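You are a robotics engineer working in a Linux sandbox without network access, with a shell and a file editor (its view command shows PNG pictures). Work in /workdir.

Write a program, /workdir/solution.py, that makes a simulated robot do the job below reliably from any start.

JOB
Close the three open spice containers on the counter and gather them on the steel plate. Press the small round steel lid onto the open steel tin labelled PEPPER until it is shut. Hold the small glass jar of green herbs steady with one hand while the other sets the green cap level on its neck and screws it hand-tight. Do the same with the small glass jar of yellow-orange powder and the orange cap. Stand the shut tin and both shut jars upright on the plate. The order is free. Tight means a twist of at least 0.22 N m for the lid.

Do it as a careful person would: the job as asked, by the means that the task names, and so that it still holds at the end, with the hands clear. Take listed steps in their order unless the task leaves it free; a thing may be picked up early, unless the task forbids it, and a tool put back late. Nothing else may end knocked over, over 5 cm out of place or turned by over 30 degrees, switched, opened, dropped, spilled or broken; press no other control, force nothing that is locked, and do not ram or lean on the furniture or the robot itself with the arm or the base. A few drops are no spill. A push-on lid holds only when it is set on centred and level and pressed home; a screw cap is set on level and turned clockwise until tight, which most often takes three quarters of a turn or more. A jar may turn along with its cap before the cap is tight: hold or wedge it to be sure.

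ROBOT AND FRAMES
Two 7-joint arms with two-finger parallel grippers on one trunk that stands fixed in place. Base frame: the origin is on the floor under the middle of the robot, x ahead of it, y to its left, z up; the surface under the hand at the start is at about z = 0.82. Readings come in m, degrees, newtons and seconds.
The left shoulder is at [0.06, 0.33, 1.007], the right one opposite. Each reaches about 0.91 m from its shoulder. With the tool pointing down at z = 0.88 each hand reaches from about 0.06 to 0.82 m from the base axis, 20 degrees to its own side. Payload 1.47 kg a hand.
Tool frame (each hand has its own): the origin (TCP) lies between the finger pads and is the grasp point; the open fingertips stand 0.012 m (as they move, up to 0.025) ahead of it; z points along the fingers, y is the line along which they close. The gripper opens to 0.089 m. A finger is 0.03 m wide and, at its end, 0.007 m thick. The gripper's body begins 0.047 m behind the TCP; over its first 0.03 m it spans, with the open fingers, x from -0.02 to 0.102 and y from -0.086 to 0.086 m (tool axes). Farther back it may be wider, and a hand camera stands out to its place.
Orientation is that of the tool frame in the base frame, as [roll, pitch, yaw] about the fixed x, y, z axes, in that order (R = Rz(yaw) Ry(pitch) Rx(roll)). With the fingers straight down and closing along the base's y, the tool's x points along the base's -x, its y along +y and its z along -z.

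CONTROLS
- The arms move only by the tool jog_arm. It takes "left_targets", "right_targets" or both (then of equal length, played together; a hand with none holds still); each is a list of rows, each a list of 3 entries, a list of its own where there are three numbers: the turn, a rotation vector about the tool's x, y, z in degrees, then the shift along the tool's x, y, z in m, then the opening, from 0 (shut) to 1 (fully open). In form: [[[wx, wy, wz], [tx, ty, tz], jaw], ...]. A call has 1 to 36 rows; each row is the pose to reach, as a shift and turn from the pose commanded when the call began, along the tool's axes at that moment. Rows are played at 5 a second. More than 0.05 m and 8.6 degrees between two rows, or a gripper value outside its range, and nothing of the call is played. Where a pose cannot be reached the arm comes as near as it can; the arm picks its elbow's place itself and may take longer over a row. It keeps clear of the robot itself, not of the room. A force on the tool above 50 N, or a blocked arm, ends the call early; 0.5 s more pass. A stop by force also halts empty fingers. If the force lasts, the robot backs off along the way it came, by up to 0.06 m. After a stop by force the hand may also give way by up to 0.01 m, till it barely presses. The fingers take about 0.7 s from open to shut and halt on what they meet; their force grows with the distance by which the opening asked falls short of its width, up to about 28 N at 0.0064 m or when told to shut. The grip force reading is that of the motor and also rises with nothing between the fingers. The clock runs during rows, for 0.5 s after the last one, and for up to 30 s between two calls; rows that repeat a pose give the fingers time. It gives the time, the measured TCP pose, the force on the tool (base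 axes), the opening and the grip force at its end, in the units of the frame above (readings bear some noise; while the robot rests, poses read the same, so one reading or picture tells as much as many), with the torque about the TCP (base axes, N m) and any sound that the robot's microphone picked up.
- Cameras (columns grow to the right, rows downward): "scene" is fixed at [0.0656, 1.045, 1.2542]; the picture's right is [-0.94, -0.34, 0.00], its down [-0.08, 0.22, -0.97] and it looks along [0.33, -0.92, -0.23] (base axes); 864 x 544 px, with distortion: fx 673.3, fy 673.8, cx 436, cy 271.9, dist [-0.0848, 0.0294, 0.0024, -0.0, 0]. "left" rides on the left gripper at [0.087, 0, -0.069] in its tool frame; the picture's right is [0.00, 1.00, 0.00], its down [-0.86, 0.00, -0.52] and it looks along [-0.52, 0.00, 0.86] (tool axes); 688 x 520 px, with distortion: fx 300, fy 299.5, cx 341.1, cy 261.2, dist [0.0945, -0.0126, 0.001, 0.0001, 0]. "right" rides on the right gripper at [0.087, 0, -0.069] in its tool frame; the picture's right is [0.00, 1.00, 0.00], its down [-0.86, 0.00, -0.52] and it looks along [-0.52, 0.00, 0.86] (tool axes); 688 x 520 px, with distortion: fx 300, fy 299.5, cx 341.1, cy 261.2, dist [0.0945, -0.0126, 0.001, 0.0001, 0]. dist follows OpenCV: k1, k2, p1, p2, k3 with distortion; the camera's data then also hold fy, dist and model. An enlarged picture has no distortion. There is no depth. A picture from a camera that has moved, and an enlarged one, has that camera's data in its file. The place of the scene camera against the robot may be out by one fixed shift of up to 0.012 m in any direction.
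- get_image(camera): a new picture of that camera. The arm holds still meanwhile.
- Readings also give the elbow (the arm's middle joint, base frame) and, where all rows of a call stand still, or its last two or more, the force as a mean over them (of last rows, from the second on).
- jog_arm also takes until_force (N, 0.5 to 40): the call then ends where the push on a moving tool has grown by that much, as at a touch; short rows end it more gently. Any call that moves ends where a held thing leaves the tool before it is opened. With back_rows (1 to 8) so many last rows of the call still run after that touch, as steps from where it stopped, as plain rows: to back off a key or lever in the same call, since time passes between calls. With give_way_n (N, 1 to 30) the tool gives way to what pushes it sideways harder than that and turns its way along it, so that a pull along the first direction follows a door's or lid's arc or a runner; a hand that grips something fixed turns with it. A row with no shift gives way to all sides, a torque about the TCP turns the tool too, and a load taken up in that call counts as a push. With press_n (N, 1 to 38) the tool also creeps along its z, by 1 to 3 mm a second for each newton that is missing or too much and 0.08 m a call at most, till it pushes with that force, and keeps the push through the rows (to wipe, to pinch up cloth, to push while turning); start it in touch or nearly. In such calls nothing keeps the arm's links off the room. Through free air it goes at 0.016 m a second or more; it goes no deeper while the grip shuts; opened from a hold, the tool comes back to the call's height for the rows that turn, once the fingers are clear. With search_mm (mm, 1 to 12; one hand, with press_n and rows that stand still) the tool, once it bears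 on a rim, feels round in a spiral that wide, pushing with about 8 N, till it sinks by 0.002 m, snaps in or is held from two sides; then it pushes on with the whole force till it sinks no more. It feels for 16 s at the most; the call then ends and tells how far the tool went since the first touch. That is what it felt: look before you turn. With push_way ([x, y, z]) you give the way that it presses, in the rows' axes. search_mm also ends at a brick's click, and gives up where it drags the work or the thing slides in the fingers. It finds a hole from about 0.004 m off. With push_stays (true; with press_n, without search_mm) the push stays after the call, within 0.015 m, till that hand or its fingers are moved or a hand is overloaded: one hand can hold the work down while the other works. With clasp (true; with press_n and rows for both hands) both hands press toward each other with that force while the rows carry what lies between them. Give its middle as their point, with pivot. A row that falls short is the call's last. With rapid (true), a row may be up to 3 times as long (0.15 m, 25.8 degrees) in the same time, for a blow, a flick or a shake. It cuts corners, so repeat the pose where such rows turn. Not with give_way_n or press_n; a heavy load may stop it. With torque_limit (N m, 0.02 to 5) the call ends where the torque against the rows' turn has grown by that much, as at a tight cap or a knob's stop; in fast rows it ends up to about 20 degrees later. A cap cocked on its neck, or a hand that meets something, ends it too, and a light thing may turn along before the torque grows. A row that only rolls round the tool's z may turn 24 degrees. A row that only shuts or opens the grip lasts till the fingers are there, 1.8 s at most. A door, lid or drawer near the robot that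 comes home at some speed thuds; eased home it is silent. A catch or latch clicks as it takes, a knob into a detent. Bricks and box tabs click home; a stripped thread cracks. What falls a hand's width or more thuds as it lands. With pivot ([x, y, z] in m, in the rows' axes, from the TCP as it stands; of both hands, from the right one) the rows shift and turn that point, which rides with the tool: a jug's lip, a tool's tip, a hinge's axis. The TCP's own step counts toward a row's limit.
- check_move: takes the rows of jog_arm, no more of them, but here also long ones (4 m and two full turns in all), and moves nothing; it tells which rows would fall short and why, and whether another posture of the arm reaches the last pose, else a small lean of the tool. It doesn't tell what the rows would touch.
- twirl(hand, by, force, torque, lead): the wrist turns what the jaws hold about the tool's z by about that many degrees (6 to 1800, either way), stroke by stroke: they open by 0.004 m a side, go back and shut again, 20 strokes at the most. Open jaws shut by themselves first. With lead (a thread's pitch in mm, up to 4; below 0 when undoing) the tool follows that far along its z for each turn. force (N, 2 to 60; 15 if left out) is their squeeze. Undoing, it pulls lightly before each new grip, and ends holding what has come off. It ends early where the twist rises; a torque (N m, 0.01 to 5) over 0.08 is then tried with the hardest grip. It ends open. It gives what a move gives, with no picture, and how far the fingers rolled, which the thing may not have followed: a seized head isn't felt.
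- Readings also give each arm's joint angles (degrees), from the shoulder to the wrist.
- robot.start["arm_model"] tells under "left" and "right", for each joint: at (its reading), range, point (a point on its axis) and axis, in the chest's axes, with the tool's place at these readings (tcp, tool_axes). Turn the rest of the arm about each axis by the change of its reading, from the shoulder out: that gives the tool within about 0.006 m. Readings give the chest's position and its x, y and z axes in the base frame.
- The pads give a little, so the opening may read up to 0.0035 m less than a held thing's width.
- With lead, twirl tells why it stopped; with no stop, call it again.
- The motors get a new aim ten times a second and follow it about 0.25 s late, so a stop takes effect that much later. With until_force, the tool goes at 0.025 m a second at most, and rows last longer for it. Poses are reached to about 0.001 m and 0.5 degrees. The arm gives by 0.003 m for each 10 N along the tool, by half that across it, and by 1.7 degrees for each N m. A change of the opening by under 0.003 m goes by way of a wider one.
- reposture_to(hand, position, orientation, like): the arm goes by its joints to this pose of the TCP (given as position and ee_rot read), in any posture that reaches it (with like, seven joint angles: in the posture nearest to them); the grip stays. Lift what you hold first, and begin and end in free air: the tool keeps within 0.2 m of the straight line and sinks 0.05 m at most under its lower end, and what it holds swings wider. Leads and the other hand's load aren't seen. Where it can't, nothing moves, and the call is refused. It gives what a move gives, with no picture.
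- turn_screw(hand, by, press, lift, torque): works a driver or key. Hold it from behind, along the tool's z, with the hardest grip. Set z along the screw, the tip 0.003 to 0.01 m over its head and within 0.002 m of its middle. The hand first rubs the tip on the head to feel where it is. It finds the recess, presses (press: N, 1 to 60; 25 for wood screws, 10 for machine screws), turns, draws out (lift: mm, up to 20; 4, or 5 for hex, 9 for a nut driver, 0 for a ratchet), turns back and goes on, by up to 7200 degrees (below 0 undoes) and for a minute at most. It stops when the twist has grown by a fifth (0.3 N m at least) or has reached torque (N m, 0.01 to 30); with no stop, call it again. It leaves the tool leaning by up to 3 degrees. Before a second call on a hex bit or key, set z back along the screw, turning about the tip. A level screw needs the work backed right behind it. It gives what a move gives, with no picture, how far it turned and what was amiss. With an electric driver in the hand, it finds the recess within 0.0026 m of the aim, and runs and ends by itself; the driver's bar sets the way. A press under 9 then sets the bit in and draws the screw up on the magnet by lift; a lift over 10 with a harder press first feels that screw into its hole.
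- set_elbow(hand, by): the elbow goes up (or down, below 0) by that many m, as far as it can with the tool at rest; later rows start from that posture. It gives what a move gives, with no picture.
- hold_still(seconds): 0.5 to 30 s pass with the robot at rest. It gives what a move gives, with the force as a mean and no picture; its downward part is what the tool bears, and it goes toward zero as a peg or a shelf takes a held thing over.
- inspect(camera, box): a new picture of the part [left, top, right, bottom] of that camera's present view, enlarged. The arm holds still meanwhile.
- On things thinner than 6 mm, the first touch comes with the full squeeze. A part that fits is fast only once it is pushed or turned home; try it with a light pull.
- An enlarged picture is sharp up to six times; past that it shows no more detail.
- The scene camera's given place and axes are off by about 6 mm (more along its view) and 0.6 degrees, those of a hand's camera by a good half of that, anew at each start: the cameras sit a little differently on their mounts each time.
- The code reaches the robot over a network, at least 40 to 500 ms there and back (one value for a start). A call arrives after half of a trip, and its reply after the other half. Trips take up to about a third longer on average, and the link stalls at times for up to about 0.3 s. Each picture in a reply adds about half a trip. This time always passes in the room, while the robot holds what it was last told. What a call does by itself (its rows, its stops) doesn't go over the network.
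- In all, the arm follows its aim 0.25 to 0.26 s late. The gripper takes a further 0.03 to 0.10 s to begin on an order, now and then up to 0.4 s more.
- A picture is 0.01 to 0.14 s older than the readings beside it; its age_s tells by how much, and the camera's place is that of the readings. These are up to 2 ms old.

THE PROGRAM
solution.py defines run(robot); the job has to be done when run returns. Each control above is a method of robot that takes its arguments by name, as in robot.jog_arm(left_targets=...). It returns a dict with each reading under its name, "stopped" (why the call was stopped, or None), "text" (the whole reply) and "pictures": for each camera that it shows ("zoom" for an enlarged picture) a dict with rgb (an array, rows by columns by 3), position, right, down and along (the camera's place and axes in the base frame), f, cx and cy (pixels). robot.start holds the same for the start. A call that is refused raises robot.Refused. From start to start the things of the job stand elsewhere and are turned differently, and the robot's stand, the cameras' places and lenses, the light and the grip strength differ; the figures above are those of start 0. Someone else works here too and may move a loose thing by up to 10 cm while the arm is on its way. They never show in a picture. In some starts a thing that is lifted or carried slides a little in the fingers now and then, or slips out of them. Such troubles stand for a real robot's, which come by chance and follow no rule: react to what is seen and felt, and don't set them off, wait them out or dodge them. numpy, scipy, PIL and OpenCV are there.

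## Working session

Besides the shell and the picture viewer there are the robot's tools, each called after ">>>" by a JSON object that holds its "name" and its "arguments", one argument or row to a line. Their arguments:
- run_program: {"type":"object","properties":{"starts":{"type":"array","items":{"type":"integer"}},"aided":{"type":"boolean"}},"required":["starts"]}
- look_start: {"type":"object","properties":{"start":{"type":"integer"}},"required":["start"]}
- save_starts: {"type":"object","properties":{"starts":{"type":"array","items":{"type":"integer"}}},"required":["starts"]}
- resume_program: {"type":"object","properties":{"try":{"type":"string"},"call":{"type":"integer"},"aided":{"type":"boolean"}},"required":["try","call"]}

Start 0 reads:
time_s: 0.0
left_position: [0.3539, 0.1669, 1.1644]
left_ee_rot: [180.0, 0.0, 180.0]
left_force: [-1.0, -0.5, 0.3]
left_ft_torque: [-0.04, 0.03, 0.0]
left_gripper_width: 0.0891
left_grip_force: 0.0
left_joint angles: [46.0, -24.7, -11.9, 107.5, -5.0, 96.7, -145.5]
left_elbow: [0.0159, 0.3908, 1.2938]
right_position: [0.3663, -0.1383, 1.179]
right_ee_rot: [-180.0, 0.0, 180.0]
right_force: [0.1, 0.5, -0.6]
right_ft_torque: [-0.01, -0.01, 0.03]
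right_gripper_width: 0.089
right_grip_force: 0.0
right_joint angles: [57.7, -19.9, -19.1, 100.4, -6.5, 98.4, -141.2]
right_elbow: [0.0489, -0.3807, 1.3015]
chest position: [0.0002, -0.0, 1.007]
chest axes: [[1.0, -0.0002, 0.0], [0.0002, 1.0, 0.0], [0.0, 0.0, 1.0]]
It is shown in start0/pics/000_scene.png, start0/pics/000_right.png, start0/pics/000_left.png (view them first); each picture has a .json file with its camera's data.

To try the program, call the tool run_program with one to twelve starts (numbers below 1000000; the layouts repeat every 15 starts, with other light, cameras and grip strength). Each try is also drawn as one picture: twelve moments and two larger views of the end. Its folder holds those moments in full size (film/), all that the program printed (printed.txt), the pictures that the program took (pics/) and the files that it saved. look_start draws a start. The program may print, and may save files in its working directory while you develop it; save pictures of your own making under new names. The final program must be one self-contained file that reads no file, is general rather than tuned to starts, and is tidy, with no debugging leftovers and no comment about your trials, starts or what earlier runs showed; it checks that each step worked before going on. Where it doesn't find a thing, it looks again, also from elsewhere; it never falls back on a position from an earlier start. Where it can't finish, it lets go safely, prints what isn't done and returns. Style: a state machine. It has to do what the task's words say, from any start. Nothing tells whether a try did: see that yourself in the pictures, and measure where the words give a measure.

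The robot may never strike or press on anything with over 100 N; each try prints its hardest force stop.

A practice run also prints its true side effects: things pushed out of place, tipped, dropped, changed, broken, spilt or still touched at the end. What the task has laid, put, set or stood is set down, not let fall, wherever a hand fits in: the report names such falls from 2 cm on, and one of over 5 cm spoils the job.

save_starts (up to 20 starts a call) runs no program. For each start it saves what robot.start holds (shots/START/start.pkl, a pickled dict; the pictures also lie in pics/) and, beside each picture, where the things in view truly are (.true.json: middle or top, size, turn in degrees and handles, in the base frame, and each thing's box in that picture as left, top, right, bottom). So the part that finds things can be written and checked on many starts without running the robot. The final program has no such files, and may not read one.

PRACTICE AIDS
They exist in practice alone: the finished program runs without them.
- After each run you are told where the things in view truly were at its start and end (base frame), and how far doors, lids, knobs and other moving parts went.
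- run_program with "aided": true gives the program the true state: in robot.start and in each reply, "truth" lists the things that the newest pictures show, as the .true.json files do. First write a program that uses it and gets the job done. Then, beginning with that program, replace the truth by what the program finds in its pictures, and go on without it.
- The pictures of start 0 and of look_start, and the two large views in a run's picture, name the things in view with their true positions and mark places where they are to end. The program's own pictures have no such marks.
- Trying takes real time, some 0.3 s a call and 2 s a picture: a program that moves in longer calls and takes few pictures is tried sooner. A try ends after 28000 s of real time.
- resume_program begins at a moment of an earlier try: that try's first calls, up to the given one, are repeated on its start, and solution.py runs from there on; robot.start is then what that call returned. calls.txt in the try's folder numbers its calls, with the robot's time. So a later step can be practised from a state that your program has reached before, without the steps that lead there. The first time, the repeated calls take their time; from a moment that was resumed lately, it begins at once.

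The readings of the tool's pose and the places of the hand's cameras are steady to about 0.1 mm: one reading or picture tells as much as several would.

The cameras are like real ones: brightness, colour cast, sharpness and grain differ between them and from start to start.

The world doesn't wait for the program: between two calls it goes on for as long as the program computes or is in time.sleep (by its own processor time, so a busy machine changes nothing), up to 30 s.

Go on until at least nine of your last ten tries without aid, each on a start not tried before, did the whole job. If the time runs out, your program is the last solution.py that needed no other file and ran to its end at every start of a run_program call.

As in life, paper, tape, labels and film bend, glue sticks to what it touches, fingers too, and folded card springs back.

```bash
cd /workdir; ls -laR . | head -50; cat start0/pics/*.json; nproc; free -g; python3 -c "import cv2, scipy, numpy; print(cv2.__version__, scipy.__version__, numpy.__version__)"
```

```text
.:
total 16
drwxr-xr-x  4 agent agent 4096 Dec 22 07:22 .
drwxr-xr-x 22 root  root  4096 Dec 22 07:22 ..
drwxr-xr-x  2 agent agent 4096 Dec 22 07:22 pics
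drwxr-xr-x  3 agent agent 4096 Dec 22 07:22 start0

./pics:
total 8
drwxr-xr-x 2 agent agent 4096 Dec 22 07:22 .
drwxr-xr-x 4 agent agent 4096 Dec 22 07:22 ..

./start0:
total 12
drwxr-xr-x 3 agent agent 4096 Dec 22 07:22 .
drwxr-xr-x 4 agent agent 4096 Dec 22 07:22 ..
drwxr-xr-x 2 agent agent 4096 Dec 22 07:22 pics

./start0/pics:
total 1588
drwxr-xr-x 2 agent agent   4096 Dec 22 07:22 .
drwxr-xr-x 3 agent agent   4096 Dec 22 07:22 ..
-rw-r--r-- 1 agent agent    274 Jan  1  1970 000_left.json
-rw-r--r-- 1 agent agent 474012 Jan  1  1970 000_left.png
-rw-r--r-- 1 agent agent    275 Jan  1  1970 000_right.json
-rw-r--r-- 1 agent agent 458427 Jan  1  1970 000_right.png
-rw-r--r-- 1 agent agent    274 Jan  1  1970 000_scene.json
-rw-r--r-- 1 agent agent 668949 Jan  1  1970 000_scene.png
{"position": [0.2673, 0.1668, 1.2336], "right": [0.0006, 1.0, -0.0005], "down": [0.8564, -0.0002, 0.5162], "along": [0.5162, -0.0008, -0.8564], "f": 300.0, "cx": 341.1, "cy": 261.2, "fy": 299.5, "dist": [0.0945, -0.0126, 0.001, 0.0001, 0], "model": "radial", "age_s": 0.102}{"position": [0.2797, -0.1387, 1.2479], "right": [0.0007, 1.0, -0.0004], "down": [0.8564, -0.0004, 0.5163], "along": [0.5163, -0.0007, -0.8564], "f": 300.0, "cx": 341.1, "cy": 261.2, "fy": 299.5, "dist": [0.0945, -0.0126, 0.001, 0.0001, 0], "model": "radial", "age_s": 0.094}{"position": [0.0656, 1.045, 1.2542], "right": [-0.9409, -0.3387, 0.0], "down": [-0.0787, 0.2186, -0.9726], "along": [0.3295, -0.9151, -0.2324], "f": 673.3, "cx": 436.0, "cy": 271.9, "fy": 673.8, "dist": [-0.0848, 0.0294, 0.0024, -0.0, 0], "model": "radial", "age_s": 0.096}2
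               total        used        free      shared  buff/cache   available
Mem:               3           0           3           0           0           3
Swap:              0           0           0
4.12.0 1.16.1 2.3.5
```

View /workdir/start0/pics/000_scene.png

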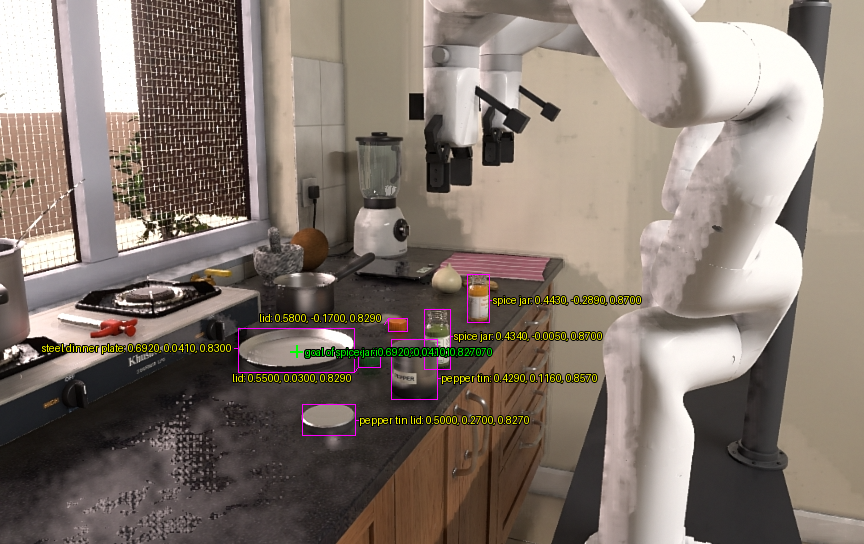

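View /workdir/start0/pics/000_right.png

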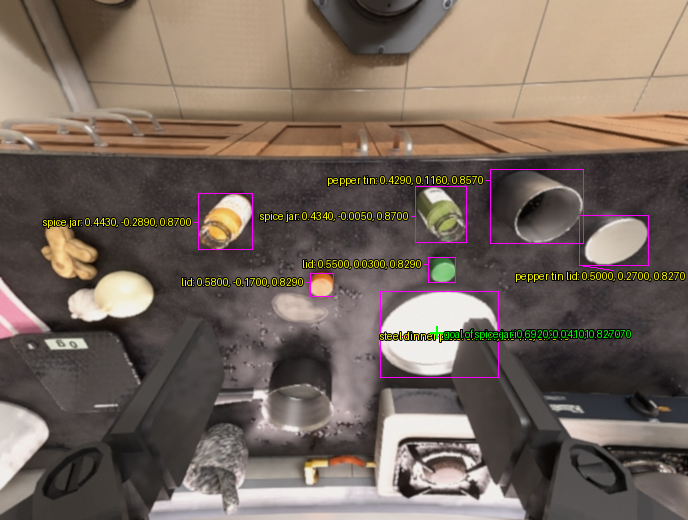

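View /workdir/start0/pics/000_left.png

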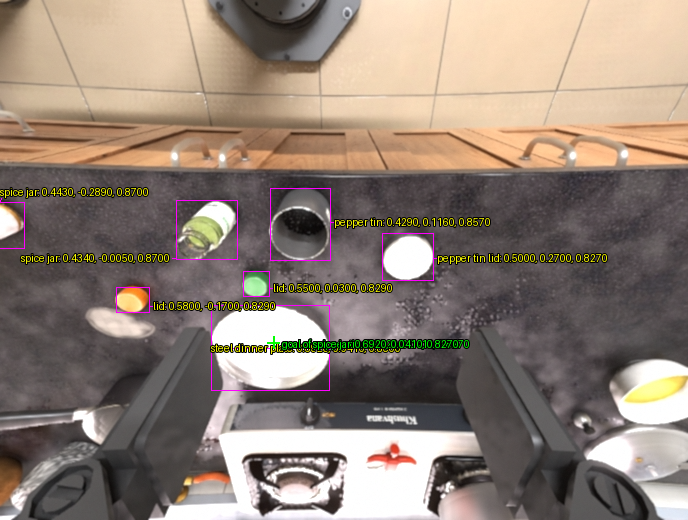

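>>> {"name": "save_starts", "arguments": {
  "starts": [0,1,2,3,4,5,6,7,8,9,10,11,12,13,14]
}}

```text
shots/0: start.pkl, pics/000_scene.true.json, pics/000_right.true.json, pics/000_left.true.json
shots/1: start.pkl, pics/000_scene.true.json, pics/000_right.true.json, pics/000_left.true.json
shots/2: start.pkl, pics/000_scene.true.json, pics/000_right.true.json, pics/000_left.true.json
shots/3: start.pkl, pics/000_scene.true.json, pics/000_right.true.json, pics/000_left.true.json
shots/4: start.pkl, pics/000_scene.true.json, pics/000_right.true.json, pics/000_left.true.json
shots/5: start.pkl, pics/000_scene.true.json, pics/000_right.true.json, pics/000_left.true.json
shots/6: start.pkl, pics/000_scene.true.json, pics/000_right.true.json, pics/000_left.true.json
shots/7: start.pkl, pics/000_scene.true.json, pics/000_right.true.json, pics/000_left.true.json
shots/8: start.pkl, pics/000_scene.true.json, pics/000_right.true.json, pics/000_left.true.json
shots/9: start.pkl, pics/000_scene.true.json, pics/000_right.true.json, pics/000_left.true.json
shots/10: start.pkl, pics/000_scene.true.json, pics/000_right.true.json, pics/000_left.true.json
shots/11: start.pkl, pics/000_scene.true.json, pics/000_right.true.json, pics/000_left.true.json
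shots/12: start.pkl, pics/000_scene.true.json, pics/000_right.true.json, pics/000_left.true.json
shots/13: start.pkl, pics/000_scene.true.json, pics/000_right.true.json, pics/000_left.true.json
shots/14: start.pkl, pics/000_scene.true.json, pics/000_right.true.json, pics/000_left.true.json
```

```bash
cd /workdir; ls -R shots | head -40
```

```text
shots:
0
1
10
11
12
13
14
2
3
4
5
6
7
8
9

shots/0:
pics
start.pkl

shots/0/pics:
000_left.json
000_left.png
000_left.true.json
000_right.json
000_right.png
000_right.true.json
000_scene.json
000_scene.png
000_scene.true.json

shots/1:
pics
start.pkl

shots/1/pics:
000_left.json
000_left.png
000_left.true.json
```

```bash
cd /workdir; cat shots/0/pics/000_left.true.json; echo; cat shots/0/pics/000_scene.true.json; echo; python3 -c "
import pickle
s=pickle.load(open('shots/0/start.pkl','rb'))
for k,v in s.items():
    if k=='pictures':
        for c,p in v.items(): print(c,{a:(b if a!='rgb' else b.shape) for a,b in p.items()})
    else: print(k,repr(v))
"
```

```text
{"time_s": 0.0, "things": [{"name": "pepper tin", "centre": [0.429, 0.116, 0.857], "size": [0.072, 0.072, 0.075], "yaw": 174.0, "tilt": 0, "foot_top_z": [0.82, 0.895], "box": [270, 188, 330, 260]}, {"name": "steel dinner plate", "centre": [0.692, 0.041, 0.83], "size": [0.208, 0.208, 0.02], "yaw": -3.0, "tilt": 0, "foot_top_z": [0.82, 0.84], "box": [211, 305, 329, 390]}, {"name": "spice jar", "centre": [0.434, -0.005, 0.87], "size": [0.043, 0.043, 0.1], "yaw": 179.0, "tilt": 0, "foot_top_z": [0.82, 0.92], "box": [176, 200, 237, 259]}, {"name": "spice jar", "centre": [0.443, -0.289, 0.87], "size": [0.043, 0.043, 0.1], "yaw": -103.0, "tilt": 0, "foot_top_z": [0.82, 0.92], "box": [-22, 202, 24, 248]}, {"name": "pepper tin lid", "centre": [0.5, 0.27, 0.827], "size":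 [0.079, 0.079, 0.014], "yaw": -90.0, "tilt": 0, "foot_top_z": [0.82, 0.834], "box": [382, 233, 433, 280]}, {"name": "lid", "centre": [0.58, -0.17, 0.829], "size": [0.039, 0.039, 0.018], "yaw": -90.0, "tilt": 0, "foot_top_z": [0.82, 0.838], "box": [116, 287, 149, 312]}, {"name": "lid", "centre": [0.55, 0.03, 0.829], "size": [0.039, 0.039, 0.018], "yaw": -90.0, "tilt": 0, "foot_top_z": [0.82, 0.838], "box": [243, 271, 269, 296]}]}
{"time_s": 0.0, "things": [{"name": "pepper tin", "centre": [0.429, 0.116, 0.857], "size": [0.072, 0.072, 0.075], "yaw": 174.0, "tilt": 0, "foot_top_z": [0.82, 0.895], "box": [391, 339, 437, 399]}, {"name": "steel dinner plate", "centre": [0.692, 0.041, 0.83], "size": [0.208, 0.208, 0.02], "yaw": -3.0, "tilt": 0, "foot_top_z": [0.82, 0.84], "box": [238, 328, 354, 372]}, {"name": "spice jar", "centre": [0.434, -0.005, 0.87], "size": [0.043, 0.043, 0.1], "yaw": 179.0, "tilt": 0, "foot_top_z": [0.82, 0.92], "box": [424, 309, 450, 369]}, {"name": "spice jar", "centre": [0.443, -0.289, 0.87], "size": [0.043, 0.043, 0.1], "yaw": -103.0, "tilt": 0, "foot_top_z": [0.82, 0.92], "box": [467, 274, 489, 322]}, {"name": "pepper tin lid", "centre": [0.5, 0.27, 0.827], "size": [0.079, 0.079, 0.014], "yaw": -90.0, "tilt": 0, "foot_top_z": [0.82, 0.834], "box": [302, 404, 355, 435]}, {"name": "lid", "centre": [0.58, -0.17, 0.829], "size": [0.039, 0.039, 0.018], "yaw": -90.0, "tilt": 0, "foot_top_z": [0.82, 0.838], "box": [388, 318, 407, 331]}, {"name": "lid", "centre": [0.55, 0.03, 0.829], "size": [0.039, 0.039, 0.018], "yaw": -90.0, "tilt": 0, "foot_top_z": [0.82, 0.838], "box": [358, 350, 380, 367]}]}
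stopped None
text 'time_s: 0.0\nleft_position: [0.3539, 0.1669, 1.1644]\nleft_ee_rot: [180.0, 0.0, 180.0]\nleft_force: [-1.0, -0.5, 0.3]\nleft_ft_torque: [-0.04, 0.03, 0.0]\nleft_gripper_width: 0.0891\nleft_grip_force: 0.0\nleft_joint angles: [46.0, -24.7, -11.9, 107.5, -5.0, 96.7, -145.5]\nleft_elbow: [0.0159, 0.3908, 1.2938]\nright_position: [0.3663, -0.1383, 1.179]\nright_ee_rot: [-180.0, 0.0, 180.0]\nright_force: [0.1, 0.5, -0.6]\nright_ft_torque: [-0.01, -0.01, 0.03]\nright_gripper_width: 0.089\nright_grip_force: 0.0\nright_joint angles: [57.7, -19.9, -19.1, 100.4, -6.5, 98.4, -141.2]\nright_elbow: [0.0489, -0.3807, 1.3015]\nchest position: [0.0002, -0.0, 1.007]\nchest axes: [[1.0, -0.0002, 0.0], [0.0002, 1.0, 0.0], [0.0, 0.0, 1.0]]'
time_s 0.0
left_position [0.3539, 0.1669, 1.1644]
left_ee_rot [180.0, 0.0, 180.0]
left_force [-1.0, -0.5, 0.3]
left_ft_torque [-0.04, 0.03, 0.0]
left_gripper_width 0.0891
left_grip_force 0.0
left_joint angles [46.0, -24.7, -11.9, 107.5, -5.0, 96.7, -145.5]
left_elbow [0.0159, 0.3908, 1.2938]
right_position [0.3663, -0.1383, 1.179]
right_ee_rot [-180.0, 0.0, 180.0]
right_force [0.1, 0.5, -0.6]
right_ft_torque [-0.01, -0.01, 0.03]
right_gripper_width 0.089
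right_grip_force 0.0
right_joint angles [57.7, -19.9, -19.1, 100.4, -6.5, 98.4, -141.2]
right_elbow [0.0489, -0.3807, 1.3015]
chest position [0.0002, -0.0, 1.007]
chest axes [[1.0, -0.0002, 0.0], [0.0002, 1.0, 0.0], [0.0, 0.0, 1.0]]
scene {'position': array([0.0656, 1.045 , 1.2542]), 'right': array([-0.9409, -0.3387,  0.    ]), 'down': array([-0.0787,  0.2186, -0.9726]), 'along': array([ 0.3295, -0.9151, -0.2324]), 'f': 673.3, 'cx': 436.0, 'cy': 271.9, 'fy': 673.8, 'dist': array([-0.0848,  0.0294,  0.0024, -0.    ,  0.    ]), 'model': 'radial', 'age_s': 0.096, 'rgb': (544, 864, 3)}
right {'position': array([ 0.2797, -0.1387,  1.2479]), 'right': array([ 7.e-04,  1.e+00, -4.e-04]), 'down': array([ 8.564e-01, -4.000e-04,  5.163e-01]), 'along': array([ 5.163e-01, -7.000e-04, -8.564e-01]), 'f': 300.0, 'cx': 341.1, 'cy': 261.2, 'fy': 299.5, 'dist': array([ 0.0945, -0.0126,  0.001 ,  0.0001,  0.    ]), 'model': 'radial', 'age_s': 0.094, 'rgb': (520, 688, 3)}
left {'position': array([0.2673, 0.1668, 1.2336]), 'right': array([ 6.e-04,  1.e+00, -5.e-04]), 'down': array([ 8.564e-01, -2.000e-04,  5.162e-01]), 'along': array([ 5.162e-01, -8.000e-04, -8.564e-01]), 'f': 300.0, 'cx': 341.1, 'cy': 261.2, 'fy': 299.5, 'dist': array([ 0.0945, -0.0126,  0.001 ,  0.0001,  0.    ]), 'model': 'radial', 'age_s': 0.102, 'rgb': (520, 688, 3)}
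arm_model {'left': {'at': [45.97, -24.75, -11.93, 107.53, -5.0, 96.73, -145.48], 'range': [[-175.0, 175.0], [-116.0, 118.0], [-175.0, 175.0], [-3.0, 181.0], [-175.0, 175.0], [-95.0, 178.0], [-175.0, 175.0]], 'point': [[0.06, 0.33, 0.0], [0.06, 0.33, 0.0], [-0.0253, 0.4182, 0.2661], [0.015, 0.3922, 0.2876], [0.2916, 0.2101, 0.4044], [0.2916, 0.2101, 0.4044], [0.3542, 0.167, 0.3074]], 'axis': [[0.0, 0.0, -1.0], [0.7189, 0.6951, 0.0], [0.291, -0.301, -0.9082], [0.573, 0.815, -0.0865], [-0.8182, 0.5628, -0.1171], [0.5667, 0.8239, 0.0001], [0.0, -0.0001, 1.0]], 'slides': [False, False, False, False, False, False, False], 'tcp': [0.3542, 0.1671, 0.1576], 'tool_axes': [[-1.0, 0.0001, 0.0], [0.0001, 1.0, 0.0001], [0.0, 0.0001, -1.0]]}, 'right': {'at': [57.72, -19.92, -19.1, 100.44, -6.47, 98.41, -141.24], 'range': [[-175.0, 175.0], [-116.0, 118.0], [-175.0, 175.0], [-3.0, 181.0], [-175.0, 175.0], [-95.0, 178.0], [-175.0, 175.0]], 'point': [[0.06, -0.33, 0.0], [0.06, -0.33, 0.0], [0.0067, -0.4144, 0.2755], [0.0461, -0.3841, 0.2924], [0.3071, -0.1859, 0.4186], [0.3071, -0.1859, 0.4186], [0.3663, -0.1384, 0.3216]], 'axis': [[0.0, 0.0, 1.0], [-0.8455, 0.534, 0.0], [-0.1819, -0.288, 0.9402], [-0.6347, 0.7647, 0.1115], [0.7716, 0.6191, 0.1462], [-0.6259, 0.7799, 0.0], [0.0, 0.0, -1.0]], 'slides': [False, False, False, False, False, False, False], 'tcp': [0.3663, -0.1384, 0.1718], 'tool_axes': [[-1.0, 0.0002, 0.0], [0.0002, 1.0, 0.0], [0.0, 0.0, -1.0]]}}
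```

```bash
cd /workdir; python3 -c "
import json,pickle
for s in range(15):
    d={}
    for c in ['scene','left','right']:
        for t in json.load(open(f'shots/{s}/pics/000_{c}.true.json'))['things']:
            d[(t['name'],tuple(t['centre']))]=(t['size'],t['foot_top_z'],t['tilt'])
    st=pickle.load(open(f'shots/{s}/start.pkl','rb'))
    print(s, st['left_position'], st['right_position'], st['left_ee_rot'], st['chest position'], st['pictures']['scene']['position'])
    for k in sorted(d): print('   ',k,d[k])
"
python3 -c "
from PIL import Image
for c,n in [('scene',0),('left',1),('right',2)]:
    W,H=(576,363) if c=='scene' else (516,390)
    im=Image.new('RGB',(W*3,H*5))
    for s in range(15):
        im.paste(Image.open(f'/workdir/shots/{s}/pics/000_{c}.png').resize((W,H)),((s%3)*W,(s//3)*H))
    im.save(f'/workdir/pics/m_{c}.png')
"
```

```text
0 [0.3539, 0.1669, 1.1644] [0.3663, -0.1383, 1.179] [180.0, 0.0, 180.0] [0.0002, -0.0, 1.007] [0.0656 1.045  1.2542]
    ('lid', (0.55, 0.03, 0.829)) ([0.039, 0.039, 0.018], [0.82, 0.838], 0)
    ('lid', (0.58, -0.17, 0.829)) ([0.039, 0.039, 0.018], [0.82, 0.838], 0)
    ('pepper tin', (0.429, 0.116, 0.857)) ([0.072, 0.072, 0.075], [0.82, 0.895], 0)
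    ('pepper tin lid', (0.5, 0.27, 0.827)) ([0.079, 0.079, 0.014], [0.82, 0.834], 0)
    ('spice jar', (0.434, -0.005, 0.87)) ([0.043, 0.043, 0.1], [0.82, 0.92], 0)
    ('spice jar', (0.443, -0.289, 0.87)) ([0.043, 0.043, 0.1], [0.82, 0.92], 0)
    ('steel dinner plate', (0.692, 0.041, 0.83)) ([0.208, 0.208, 0.02], [0.82, 0.84], 0)Traceback (most recent call last):
  File "<string>", line 7, in <module>
    d[(t['name'],tuple(t['centre']))]=(t['size'],t['foot_top_z'],t['tilt'])
                                       ~^^^^^^^^
KeyError: 'size'
```

View /workdir/pics/m_scene.png

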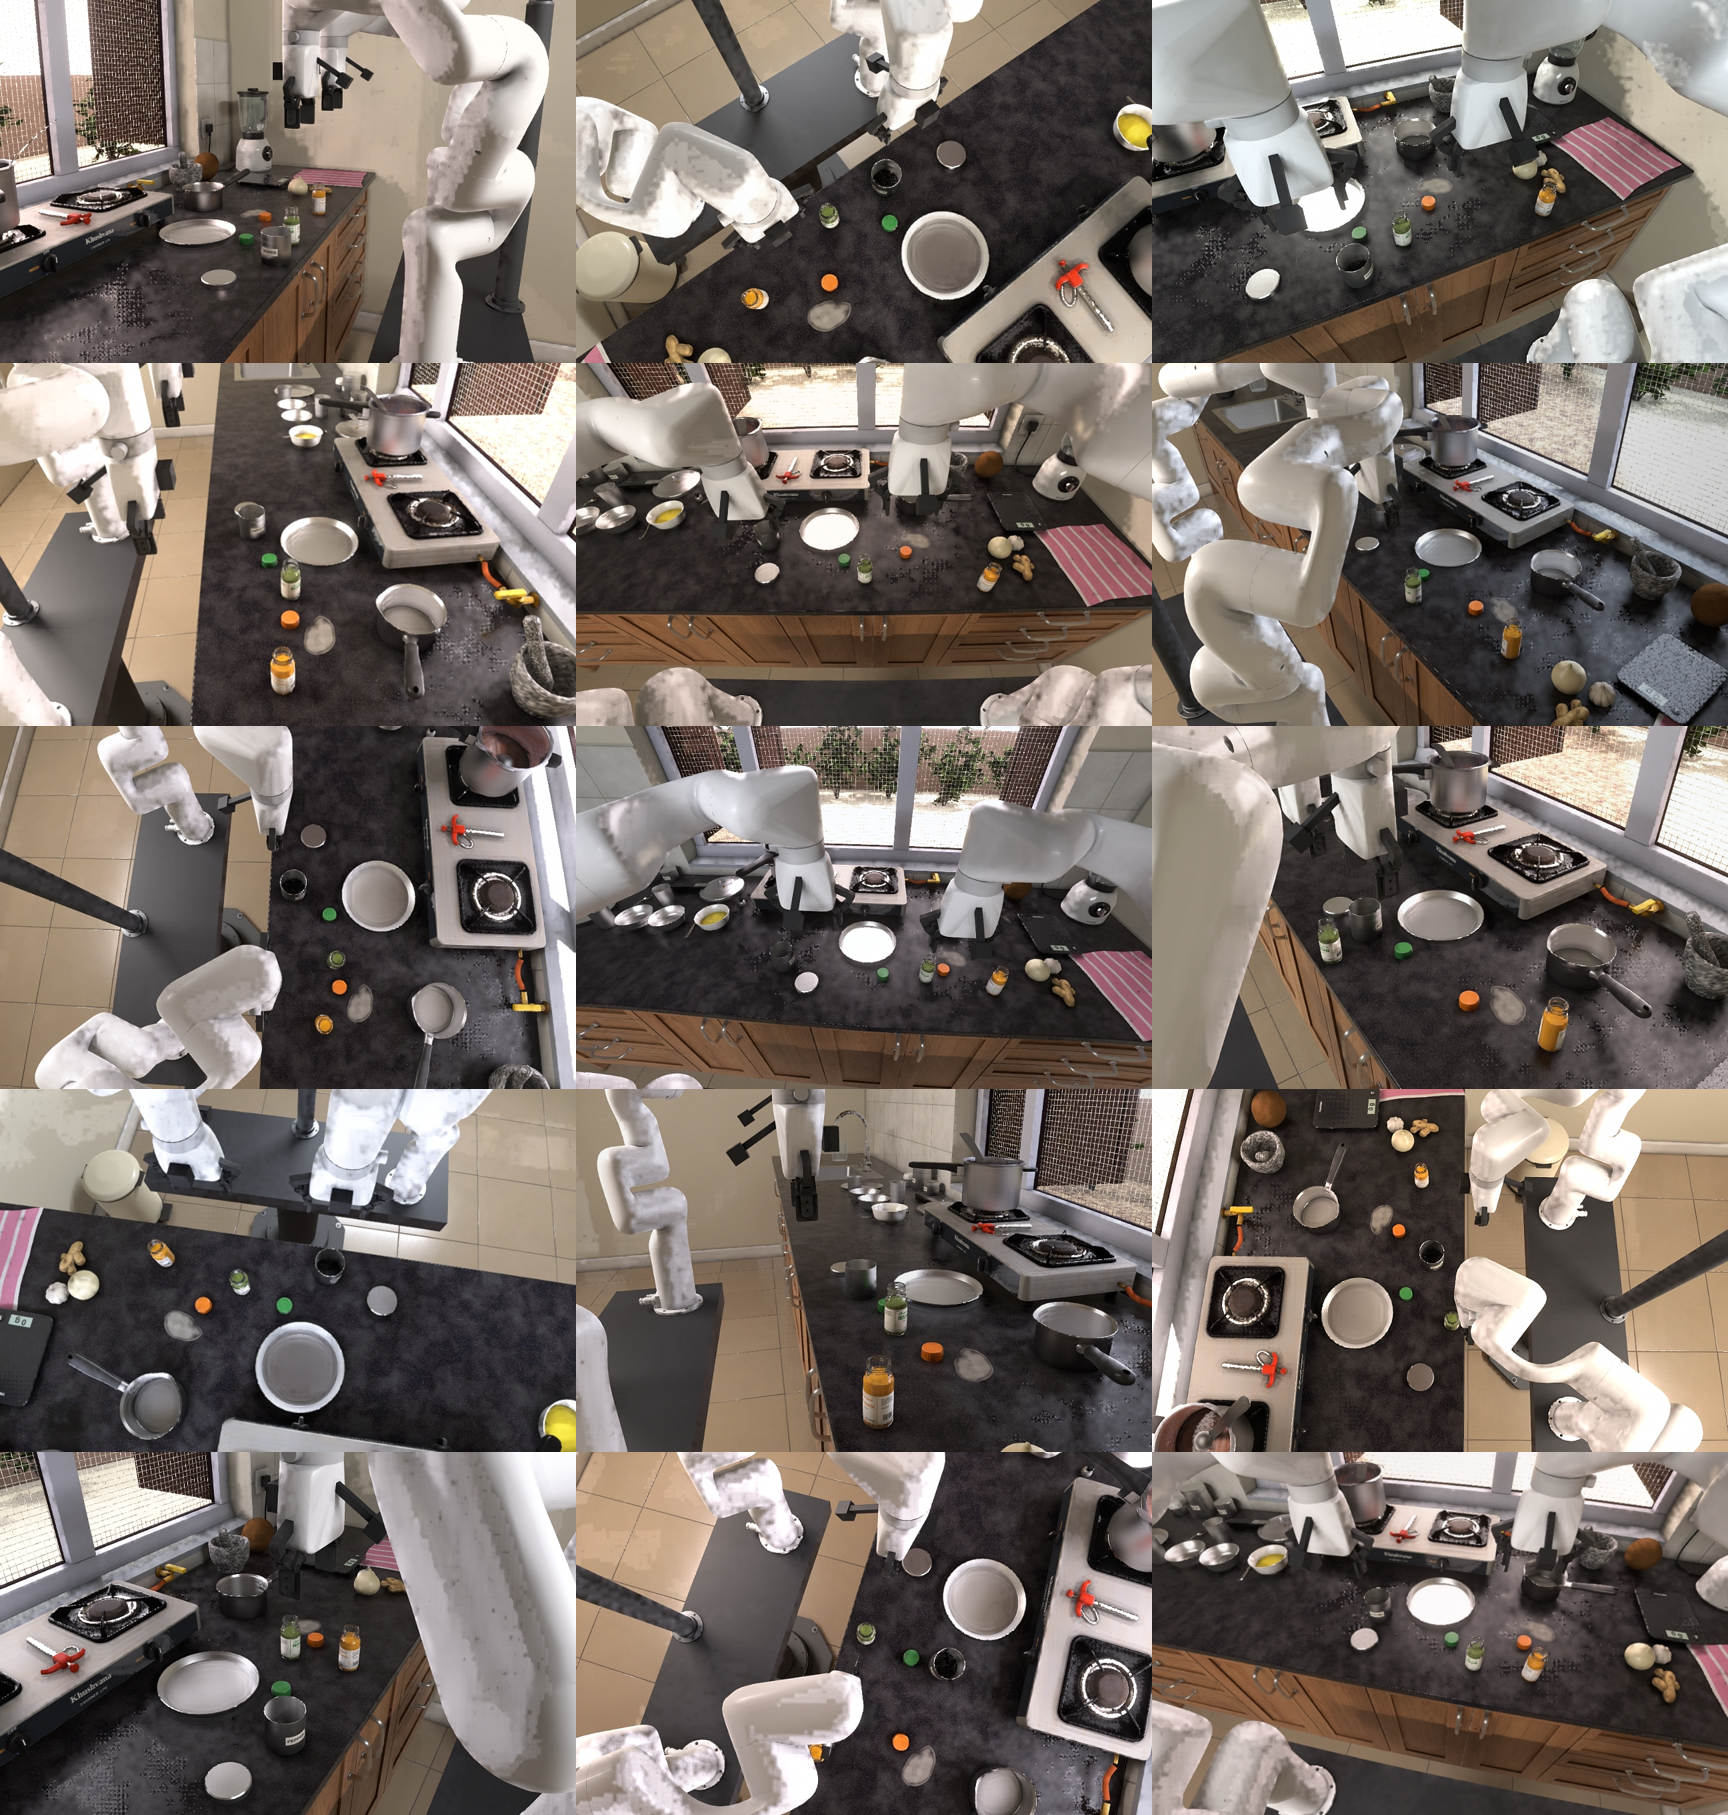

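View /workdir/pics/m_right.png

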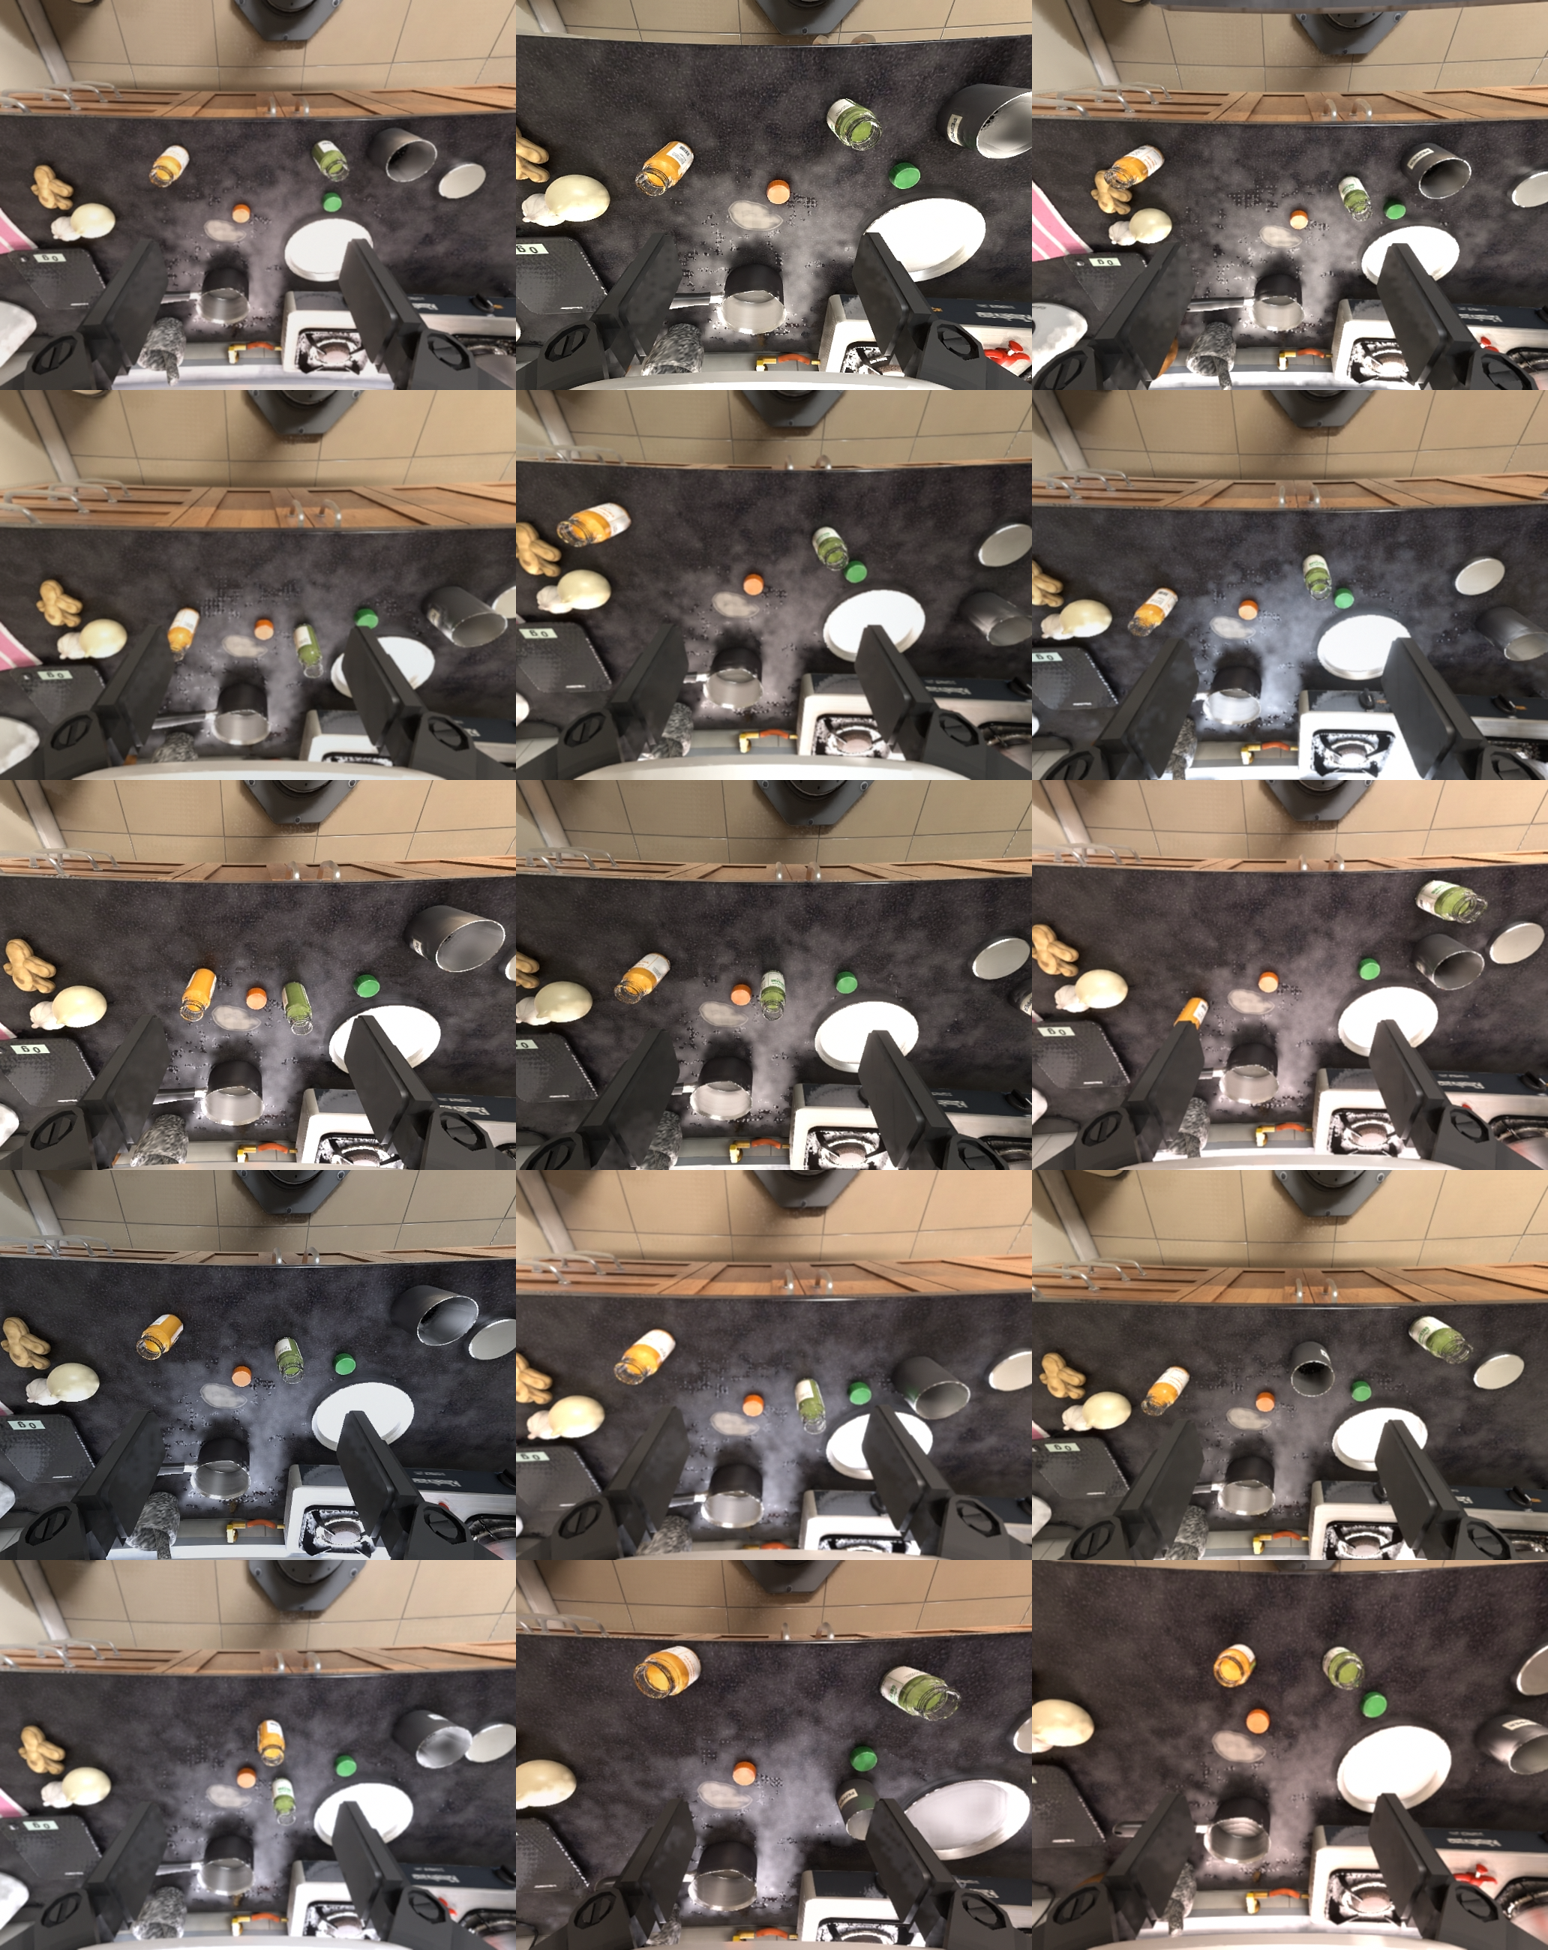

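```bash
cd /workdir; python3 -c "
import json,pickle
for s in range(15):
    d={}
    for c in ['scene','left','right']:
        for t in json.load(open(f'shots/{s}/pics/000_{c}.true.json'))['things']:
            if 'size' not in t: 
                if c=='scene': print('   ??',t)
                continue
            d[(t['name'],tuple(t['centre']))]=(t['size'],t['foot_top_z'],t['tilt'])
    st=pickle.load(open(f'shots/{s}/start.pkl','rb'))
    print(s, st['left_position'], st['right_position'], st['left_ee_rot'], st['chest position'], st['pictures']['left']['f'],st['pictures']['right']['f'])
    print('   ', ' '.join(f'{k[0][-7:]}({k[1][0]},{k[1][1]})' for k in sorted(d)), set((tuple(v[0]),tuple(v[1])) for v in d.values()) if s in (0,7) else '')
"
```

```text
0 [0.3539, 0.1669, 1.1644] [0.3663, -0.1383, 1.179] [180.0, 0.0, 180.0] [0.0002, -0.0, 1.007] 300.0 300.0
    lid(0.55,0.03) lid(0.58,-0.17) per tin(0.429,0.116) tin lid(0.5,0.27) ice jar(0.434,-0.005) ice jar(0.443,-0.289) r plate(0.692,0.041) {((0.208, 0.208, 0.02), (0.82, 0.84)), ((0.039, 0.039, 0.018), (0.82, 0.838)), ((0.072, 0.072, 0.075), (0.82, 0.895)), ((0.043, 0.043, 0.1), (0.82, 0.92)), ((0.079, 0.079, 0.014), (0.82, 0.834))}
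   ?? {'name': 'right burner knob', 'centre': [0.716, 0.159, 0.873], 'handles': [[0.706, 0.159, 0.873]], 'moves': 'turns', 'axis': [-1.0, 0.0, 0.0], 'pivot': [0.724, 0.159, 0.873], 'now': 0.0, 'shut_open': [0.0, 180.0], 'box': [610, 427, 635, 450]}
1 [0.3546, 0.1661, 1.1215] [0.3685, -0.1334, 1.0892] [-180.0, 0.0, 180.0] [-0.0, 0.0001, 1.007] 300.0 300.0
    er root(0.41,-0.49) lid(0.45,0.08) lid(0.48,-0.12) ilk pan(0.7,-0.24) onion(0.48,-0.43) per tin(0.359,0.135) tin lid(0.4,0.32) ice jar(0.356,-0.032) ice jar(0.415,-0.275) r plate(0.59,0.14) 
2 [0.3191, 0.0294, 1.1578] [0.3076, -0.2427, 1.165] [-180.0, 0.0, -180.0] [0.0, 0.0, 1.007] 300.0 300.0
    lid(0.5,-0.02) lid(0.53,-0.22) per tin(0.395,0.005) tin lid(0.45,0.22) ice jar(0.386,-0.498) ice jar(0.445,-0.12) r plate(0.64,0.04) 
3 [0.3573, 0.1601, 1.1777] [0.3448, -0.1856, 1.1089] [180.0, 0.0, 180.0] [-0.0001, 0.0001, 1.007] 300.0 300.0
    lid(0.55,0.03) lid(0.58,-0.17) per tin(0.513,0.161) tin lid(0.5,0.27) ice jar(0.549,-0.322) ice jar(0.591,-0.086) r plate(0.69,0.09) 
   ?? {'name': 'right burner knob', 'centre': [0.766, 0.159, 0.873], 'handles': [[0.756, 0.159, 0.873]], 'moves': 'turns', 'axis': [-1.0, 0.0, 0.0], 'pivot': [0.774, 0.159, 0.873], 'now': 0.0, 'shut_open': [0.0, 180.0], 'box': [368, 193, 383, 210]}
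4 [0.3873, 0.2532, 1.0928] [0.3828, -0.0838, 1.1506] [-180.0, 0.0, -180.0] [0.0001, 0.0, 1.0071] 300.0 300.0
    lid(0.5,0.08) lid(0.53,-0.12) per tin(0.585,0.344) tin lid(0.45,0.32) ice jar(0.4,-0.345) ice jar(0.434,0.013) r plate(0.64,0.14) 
5 [0.3755, 0.1104, 1.1802] [0.3682, -0.133, 1.1539] [180.0, 0.0, -180.0] [-0.0002, 0.0, 1.0069] 300.0 300.0
    lid(0.55,-0.02) lid(0.58,-0.22) per tin(0.61,0.302) tin lid(0.5,0.22) ice jar(0.474,-0.084) ice jar(0.547,-0.384) r plate(0.69,0.04) 
6 [0.358, 0.1592, 1.1144] [0.3526, -0.1699, 1.1083] [180.0, 0.0, -180.0] [-0.0001, -0.0, 1.0069] 300.0 300.0
    lid(0.5,0.03) lid(0.53,-0.17) onion(0.53,-0.48) per tin(0.396,0.102) tin lid(0.45,0.27) ice jar(0.487,-0.265) ice jar(0.516,-0.1) r plate(0.64,0.09) 
7 [0.3681, 0.1339, 1.1659] [0.3567, -0.1611, 1.128] [180.0, 0.0, -180.0] [-0.0002, -0.0, 1.0071] 300.0 300.0
    lid(0.5,-0.02) lid(0.53,-0.22) per tin(0.522,0.315) tin lid(0.45,0.22) ice jar(0.464,-0.367) ice jar(0.498,-0.158) r plate(0.64,0.04) {((0.208, 0.208, 0.02), (0.82, 0.84)), ((0.039, 0.039, 0.018), (0.82, 0.838)), ((0.072, 0.072, 0.075), (0.82, 0.895)), ((0.043, 0.043, 0.1), (0.82, 0.92)), ((0.079, 0.079, 0.014), (0.82, 0.834))}
8 [0.3665, 0.1379, 1.0909] [0.3687, -0.1323, 1.1477] [180.0, 0.0, 180.0] [0.0, -0.0, 1.007] 300.0 300.0
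    lid(0.5,0.03) lid(0.53,-0.17) per tin(0.467,0.142) tin lid(0.45,0.27) ice jar(0.363,0.104) ice jar(0.592,-0.327) r plate(0.64,0.09) 
9 [0.376, 0.1096, 1.1506] [0.364, -0.1445, 1.1424] [-180.0, 0.0, -180.0] [-0.0, 0.0001, 1.0068] 300.0 300.0
    lid(0.5,0.03) lid(0.53,-0.17) per tin(0.393,0.125) tin lid(0.45,0.27) ice jar(0.424,-0.294) ice jar(0.467,-0.084) r plate(0.64,0.09) 
10 [0.3775, 0.1035, 1.138] [0.3688, -0.1314, 1.097] [-180.0, 0.0, -180.0] [-0.0001, 0.0, 1.007] 300.0 300.0
    lid(0.55,0.03) lid(0.58,-0.17) per tin(0.511,0.119) tin lid(0.5,0.27) ice jar(0.444,-0.314) ice jar(0.541,-0.068) r plate(0.69,0.09) 
11 [0.3814, 0.0895, 1.1379] [0.3518, -0.1717, 1.14] [-180.0, 0.0, -180.0] [0.0002, 0.0002, 1.0069] 300.0 300.0
    lid(0.55,-0.02) lid(0.58,-0.22) per tin(0.475,-0.13) tin lid(0.5,0.22) ice jar(0.413,0.065) ice jar(0.514,-0.391) r plate(0.69,0.04) 
12 [0.3802, 0.0932, 1.1574] [0.335, -0.2031, 1.1401] [-180.0, 0.0, 180.0] [-0.0, 0.0, 1.0069] 300.0 300.0
    lid(0.5,-0.02) lid(0.53,-0.22) per tin(0.423,0.089) tin lid(0.45,0.22) ice jar(0.422,-0.174) ice jar(0.554,-0.145) r plate(0.64,0.04) 
   ?? {'name': 'right burner knob', 'centre': [0.766, 0.159, 0.873], 'handles': [[0.756, 0.159, 0.873]], 'moves': 'turns', 'axis': [-1.0, 0.0, 0.0], 'pivot': [0.774, 0.159, 0.873], 'now': 0.0, 'shut_open': [0.0, 180.0], 'box': [667, 293, 692, 318]}
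13 [0.3979, 0.2368, 1.0989] [0.3858, -0.0669, 1.0806] [180.0, 0.0, 180.0] [-0.0001, -0.0, 1.0071] 300.0 300.0
    lid(0.5,0.08) lid(0.53,-0.12) per tin(0.582,0.083) tin lid(0.45,0.32) ice jar(0.353,-0.188) ice jar(0.379,0.101) r plate(0.638,0.274) 
14 [0.4121, 0.3038, 1.1133] [0.4576, -0.0699, 1.1391] [180.0, 0.0, 180.0] [-0.0001, -0.0, 1.0069] 300.0 300.0
    lid(0.5,0.08) lid(0.53,-0.12) ilk pan(0.75,-0.24) per tin(0.559,0.31) tin lid(0.45,0.32) ice jar(0.43,-0.139) ice jar(0.433,0.01) r plate(0.64,0.14) 
```

```bash
mkdir -p /workdir/dev && cd /workdir && cat > dev/lib0.py <<'EOF'
import math, pickle, time
import numpy as np
import cv2
from scipy.spatial.transform import Rotation as Rot

def frame(azimuth, tilt=90.0):
    """tool frame: fingers point `tilt` degrees below the horizon toward azimuth; camera on top / outward."""
    a, t = math.radians(azimuth), math.radians(tilt)
    h = np.array([math.cos(a), math.sin(a), 0.0]); up = np.array([0, 0, 1.0])
    z = math.cos(t) * h - math.sin(t) * up
    x = math.sin(t) * h + math.cos(t) * up
    return np.column_stack([x, np.cross(z, x), z])

class Rig:
    def __init__(self, robot):
        self.robot = robot; self.last = robot.start; self.jaw = {'left': 1.0, 'right': 1.0}; self.n = 0
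    def call(self, name, show=False, **kw):
        r = getattr(self.robot, name)(**kw)
        if 'left_position' in r and 'right_position' in r: self.last = r
        if show: print(name, {k: v for k, v in kw.items() if 'targets' not in k}, '->', r['text'], list(r.get('pictures', {})))
        return r
    def pose(self, h):
        return np.array(self.last[h + '_position']), Rot.from_euler('xyz', self.last[h + '_ee_rot'], degrees=True).as_matrix()
    def rows(self, h, p, R, jaw, step=0.04, turn=8.0):
        p0, R0 = self.pose(h)
        d = R0.T @ (np.asarray(p) - p0); w = Rot.from_matrix(R0.T @ R).as_rotvec(degrees=True)
        n = max(1, math.ceil(np.linalg.norm(d) / step), math.ceil(np.linalg.norm(w) / turn))
        return [[(w * k / n).tolist(), (d * k / n).tolist(), jaw] for k in range(1, n + 1)]
    def go(self, h, p=None, R=None, jaw=None, step=0.04, turn=8.0, show=False, **kw):
        if jaw is not None: self.jaw[h] = jaw
        p = self.pose(h)[0] if p is None else p
        R = self.pose(h)[1] if R is None else R
        while True:
            rows = self.rows(h, p, R, self.jaw[h], step, turn)
            r = self.call('jog_arm', show=show, **{h + '_targets': rows[:36]}, **kw)
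            if len(rows) <= 36 or r['stopped']: return r
    def brief(self, h, tag=''):
        r = self.last
        print(tag, h, 't', r['time_s'], r[h + '_position'], r[h + '_ee_rot'], 'F', r[h + '_force'], 'T', r[h + '_ft_torque'], 'w', r[h + '_gripper_width'], 'g', r[h + '_grip_force'], 'q', r[h + '_joint angles'], 'stop', r['stopped'], {k: v for k, v in r.items() if 'sound' in k or 'heard' in k})
EOF
cat > dev/e1.py <<'EOF'

def run(robot):
    g = Rig(robot)
    print([k for k in robot.start], [m for m in dir(robot) if not m.startswith('_')])
    print(robot.start.get('truth'))
    r = g.go('right', [0.40, -0.30, 1.10], frame(90), show=True)
    print(list(r))
    r = g.call('get_image', camera='right', show=True)
    print(list(r))
    r = g.call('check_move', left_targets=g.rows('left', [0.42, 0.0, 1.02], frame(-70, 10), 1.0, 0.05, 8.5), show=True)
    R = frame(-70, 10)
    r = g.call('reposture_to', hand='left', position=[0.42, 0.05, 1.02], orientation=Rot.from_matrix(R).as_euler('xyz', degrees=True).tolist(), show=True)
    r = g.call('get_image', camera='scene')
    r = g.call('get_image', camera='right')
    r = g.call('get_image', camera='left')
    r = g.call('inspect', camera='scene', box=[300, 100, 600, 300], show=True)
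    print({k: v for k, v in r['pictures']['zoom'].items() if k != 'rgb'}, r['pictures']['zoom']['rgb'].shape)
    for j in (0.75, 0.5, 0.25, 0.0, 1.0):
        g.go('left', jaw=j); g.brief('left', j)
EOF
cat dev/lib0.py dev/e1.py > solution.py
```

```text
(no output)
```

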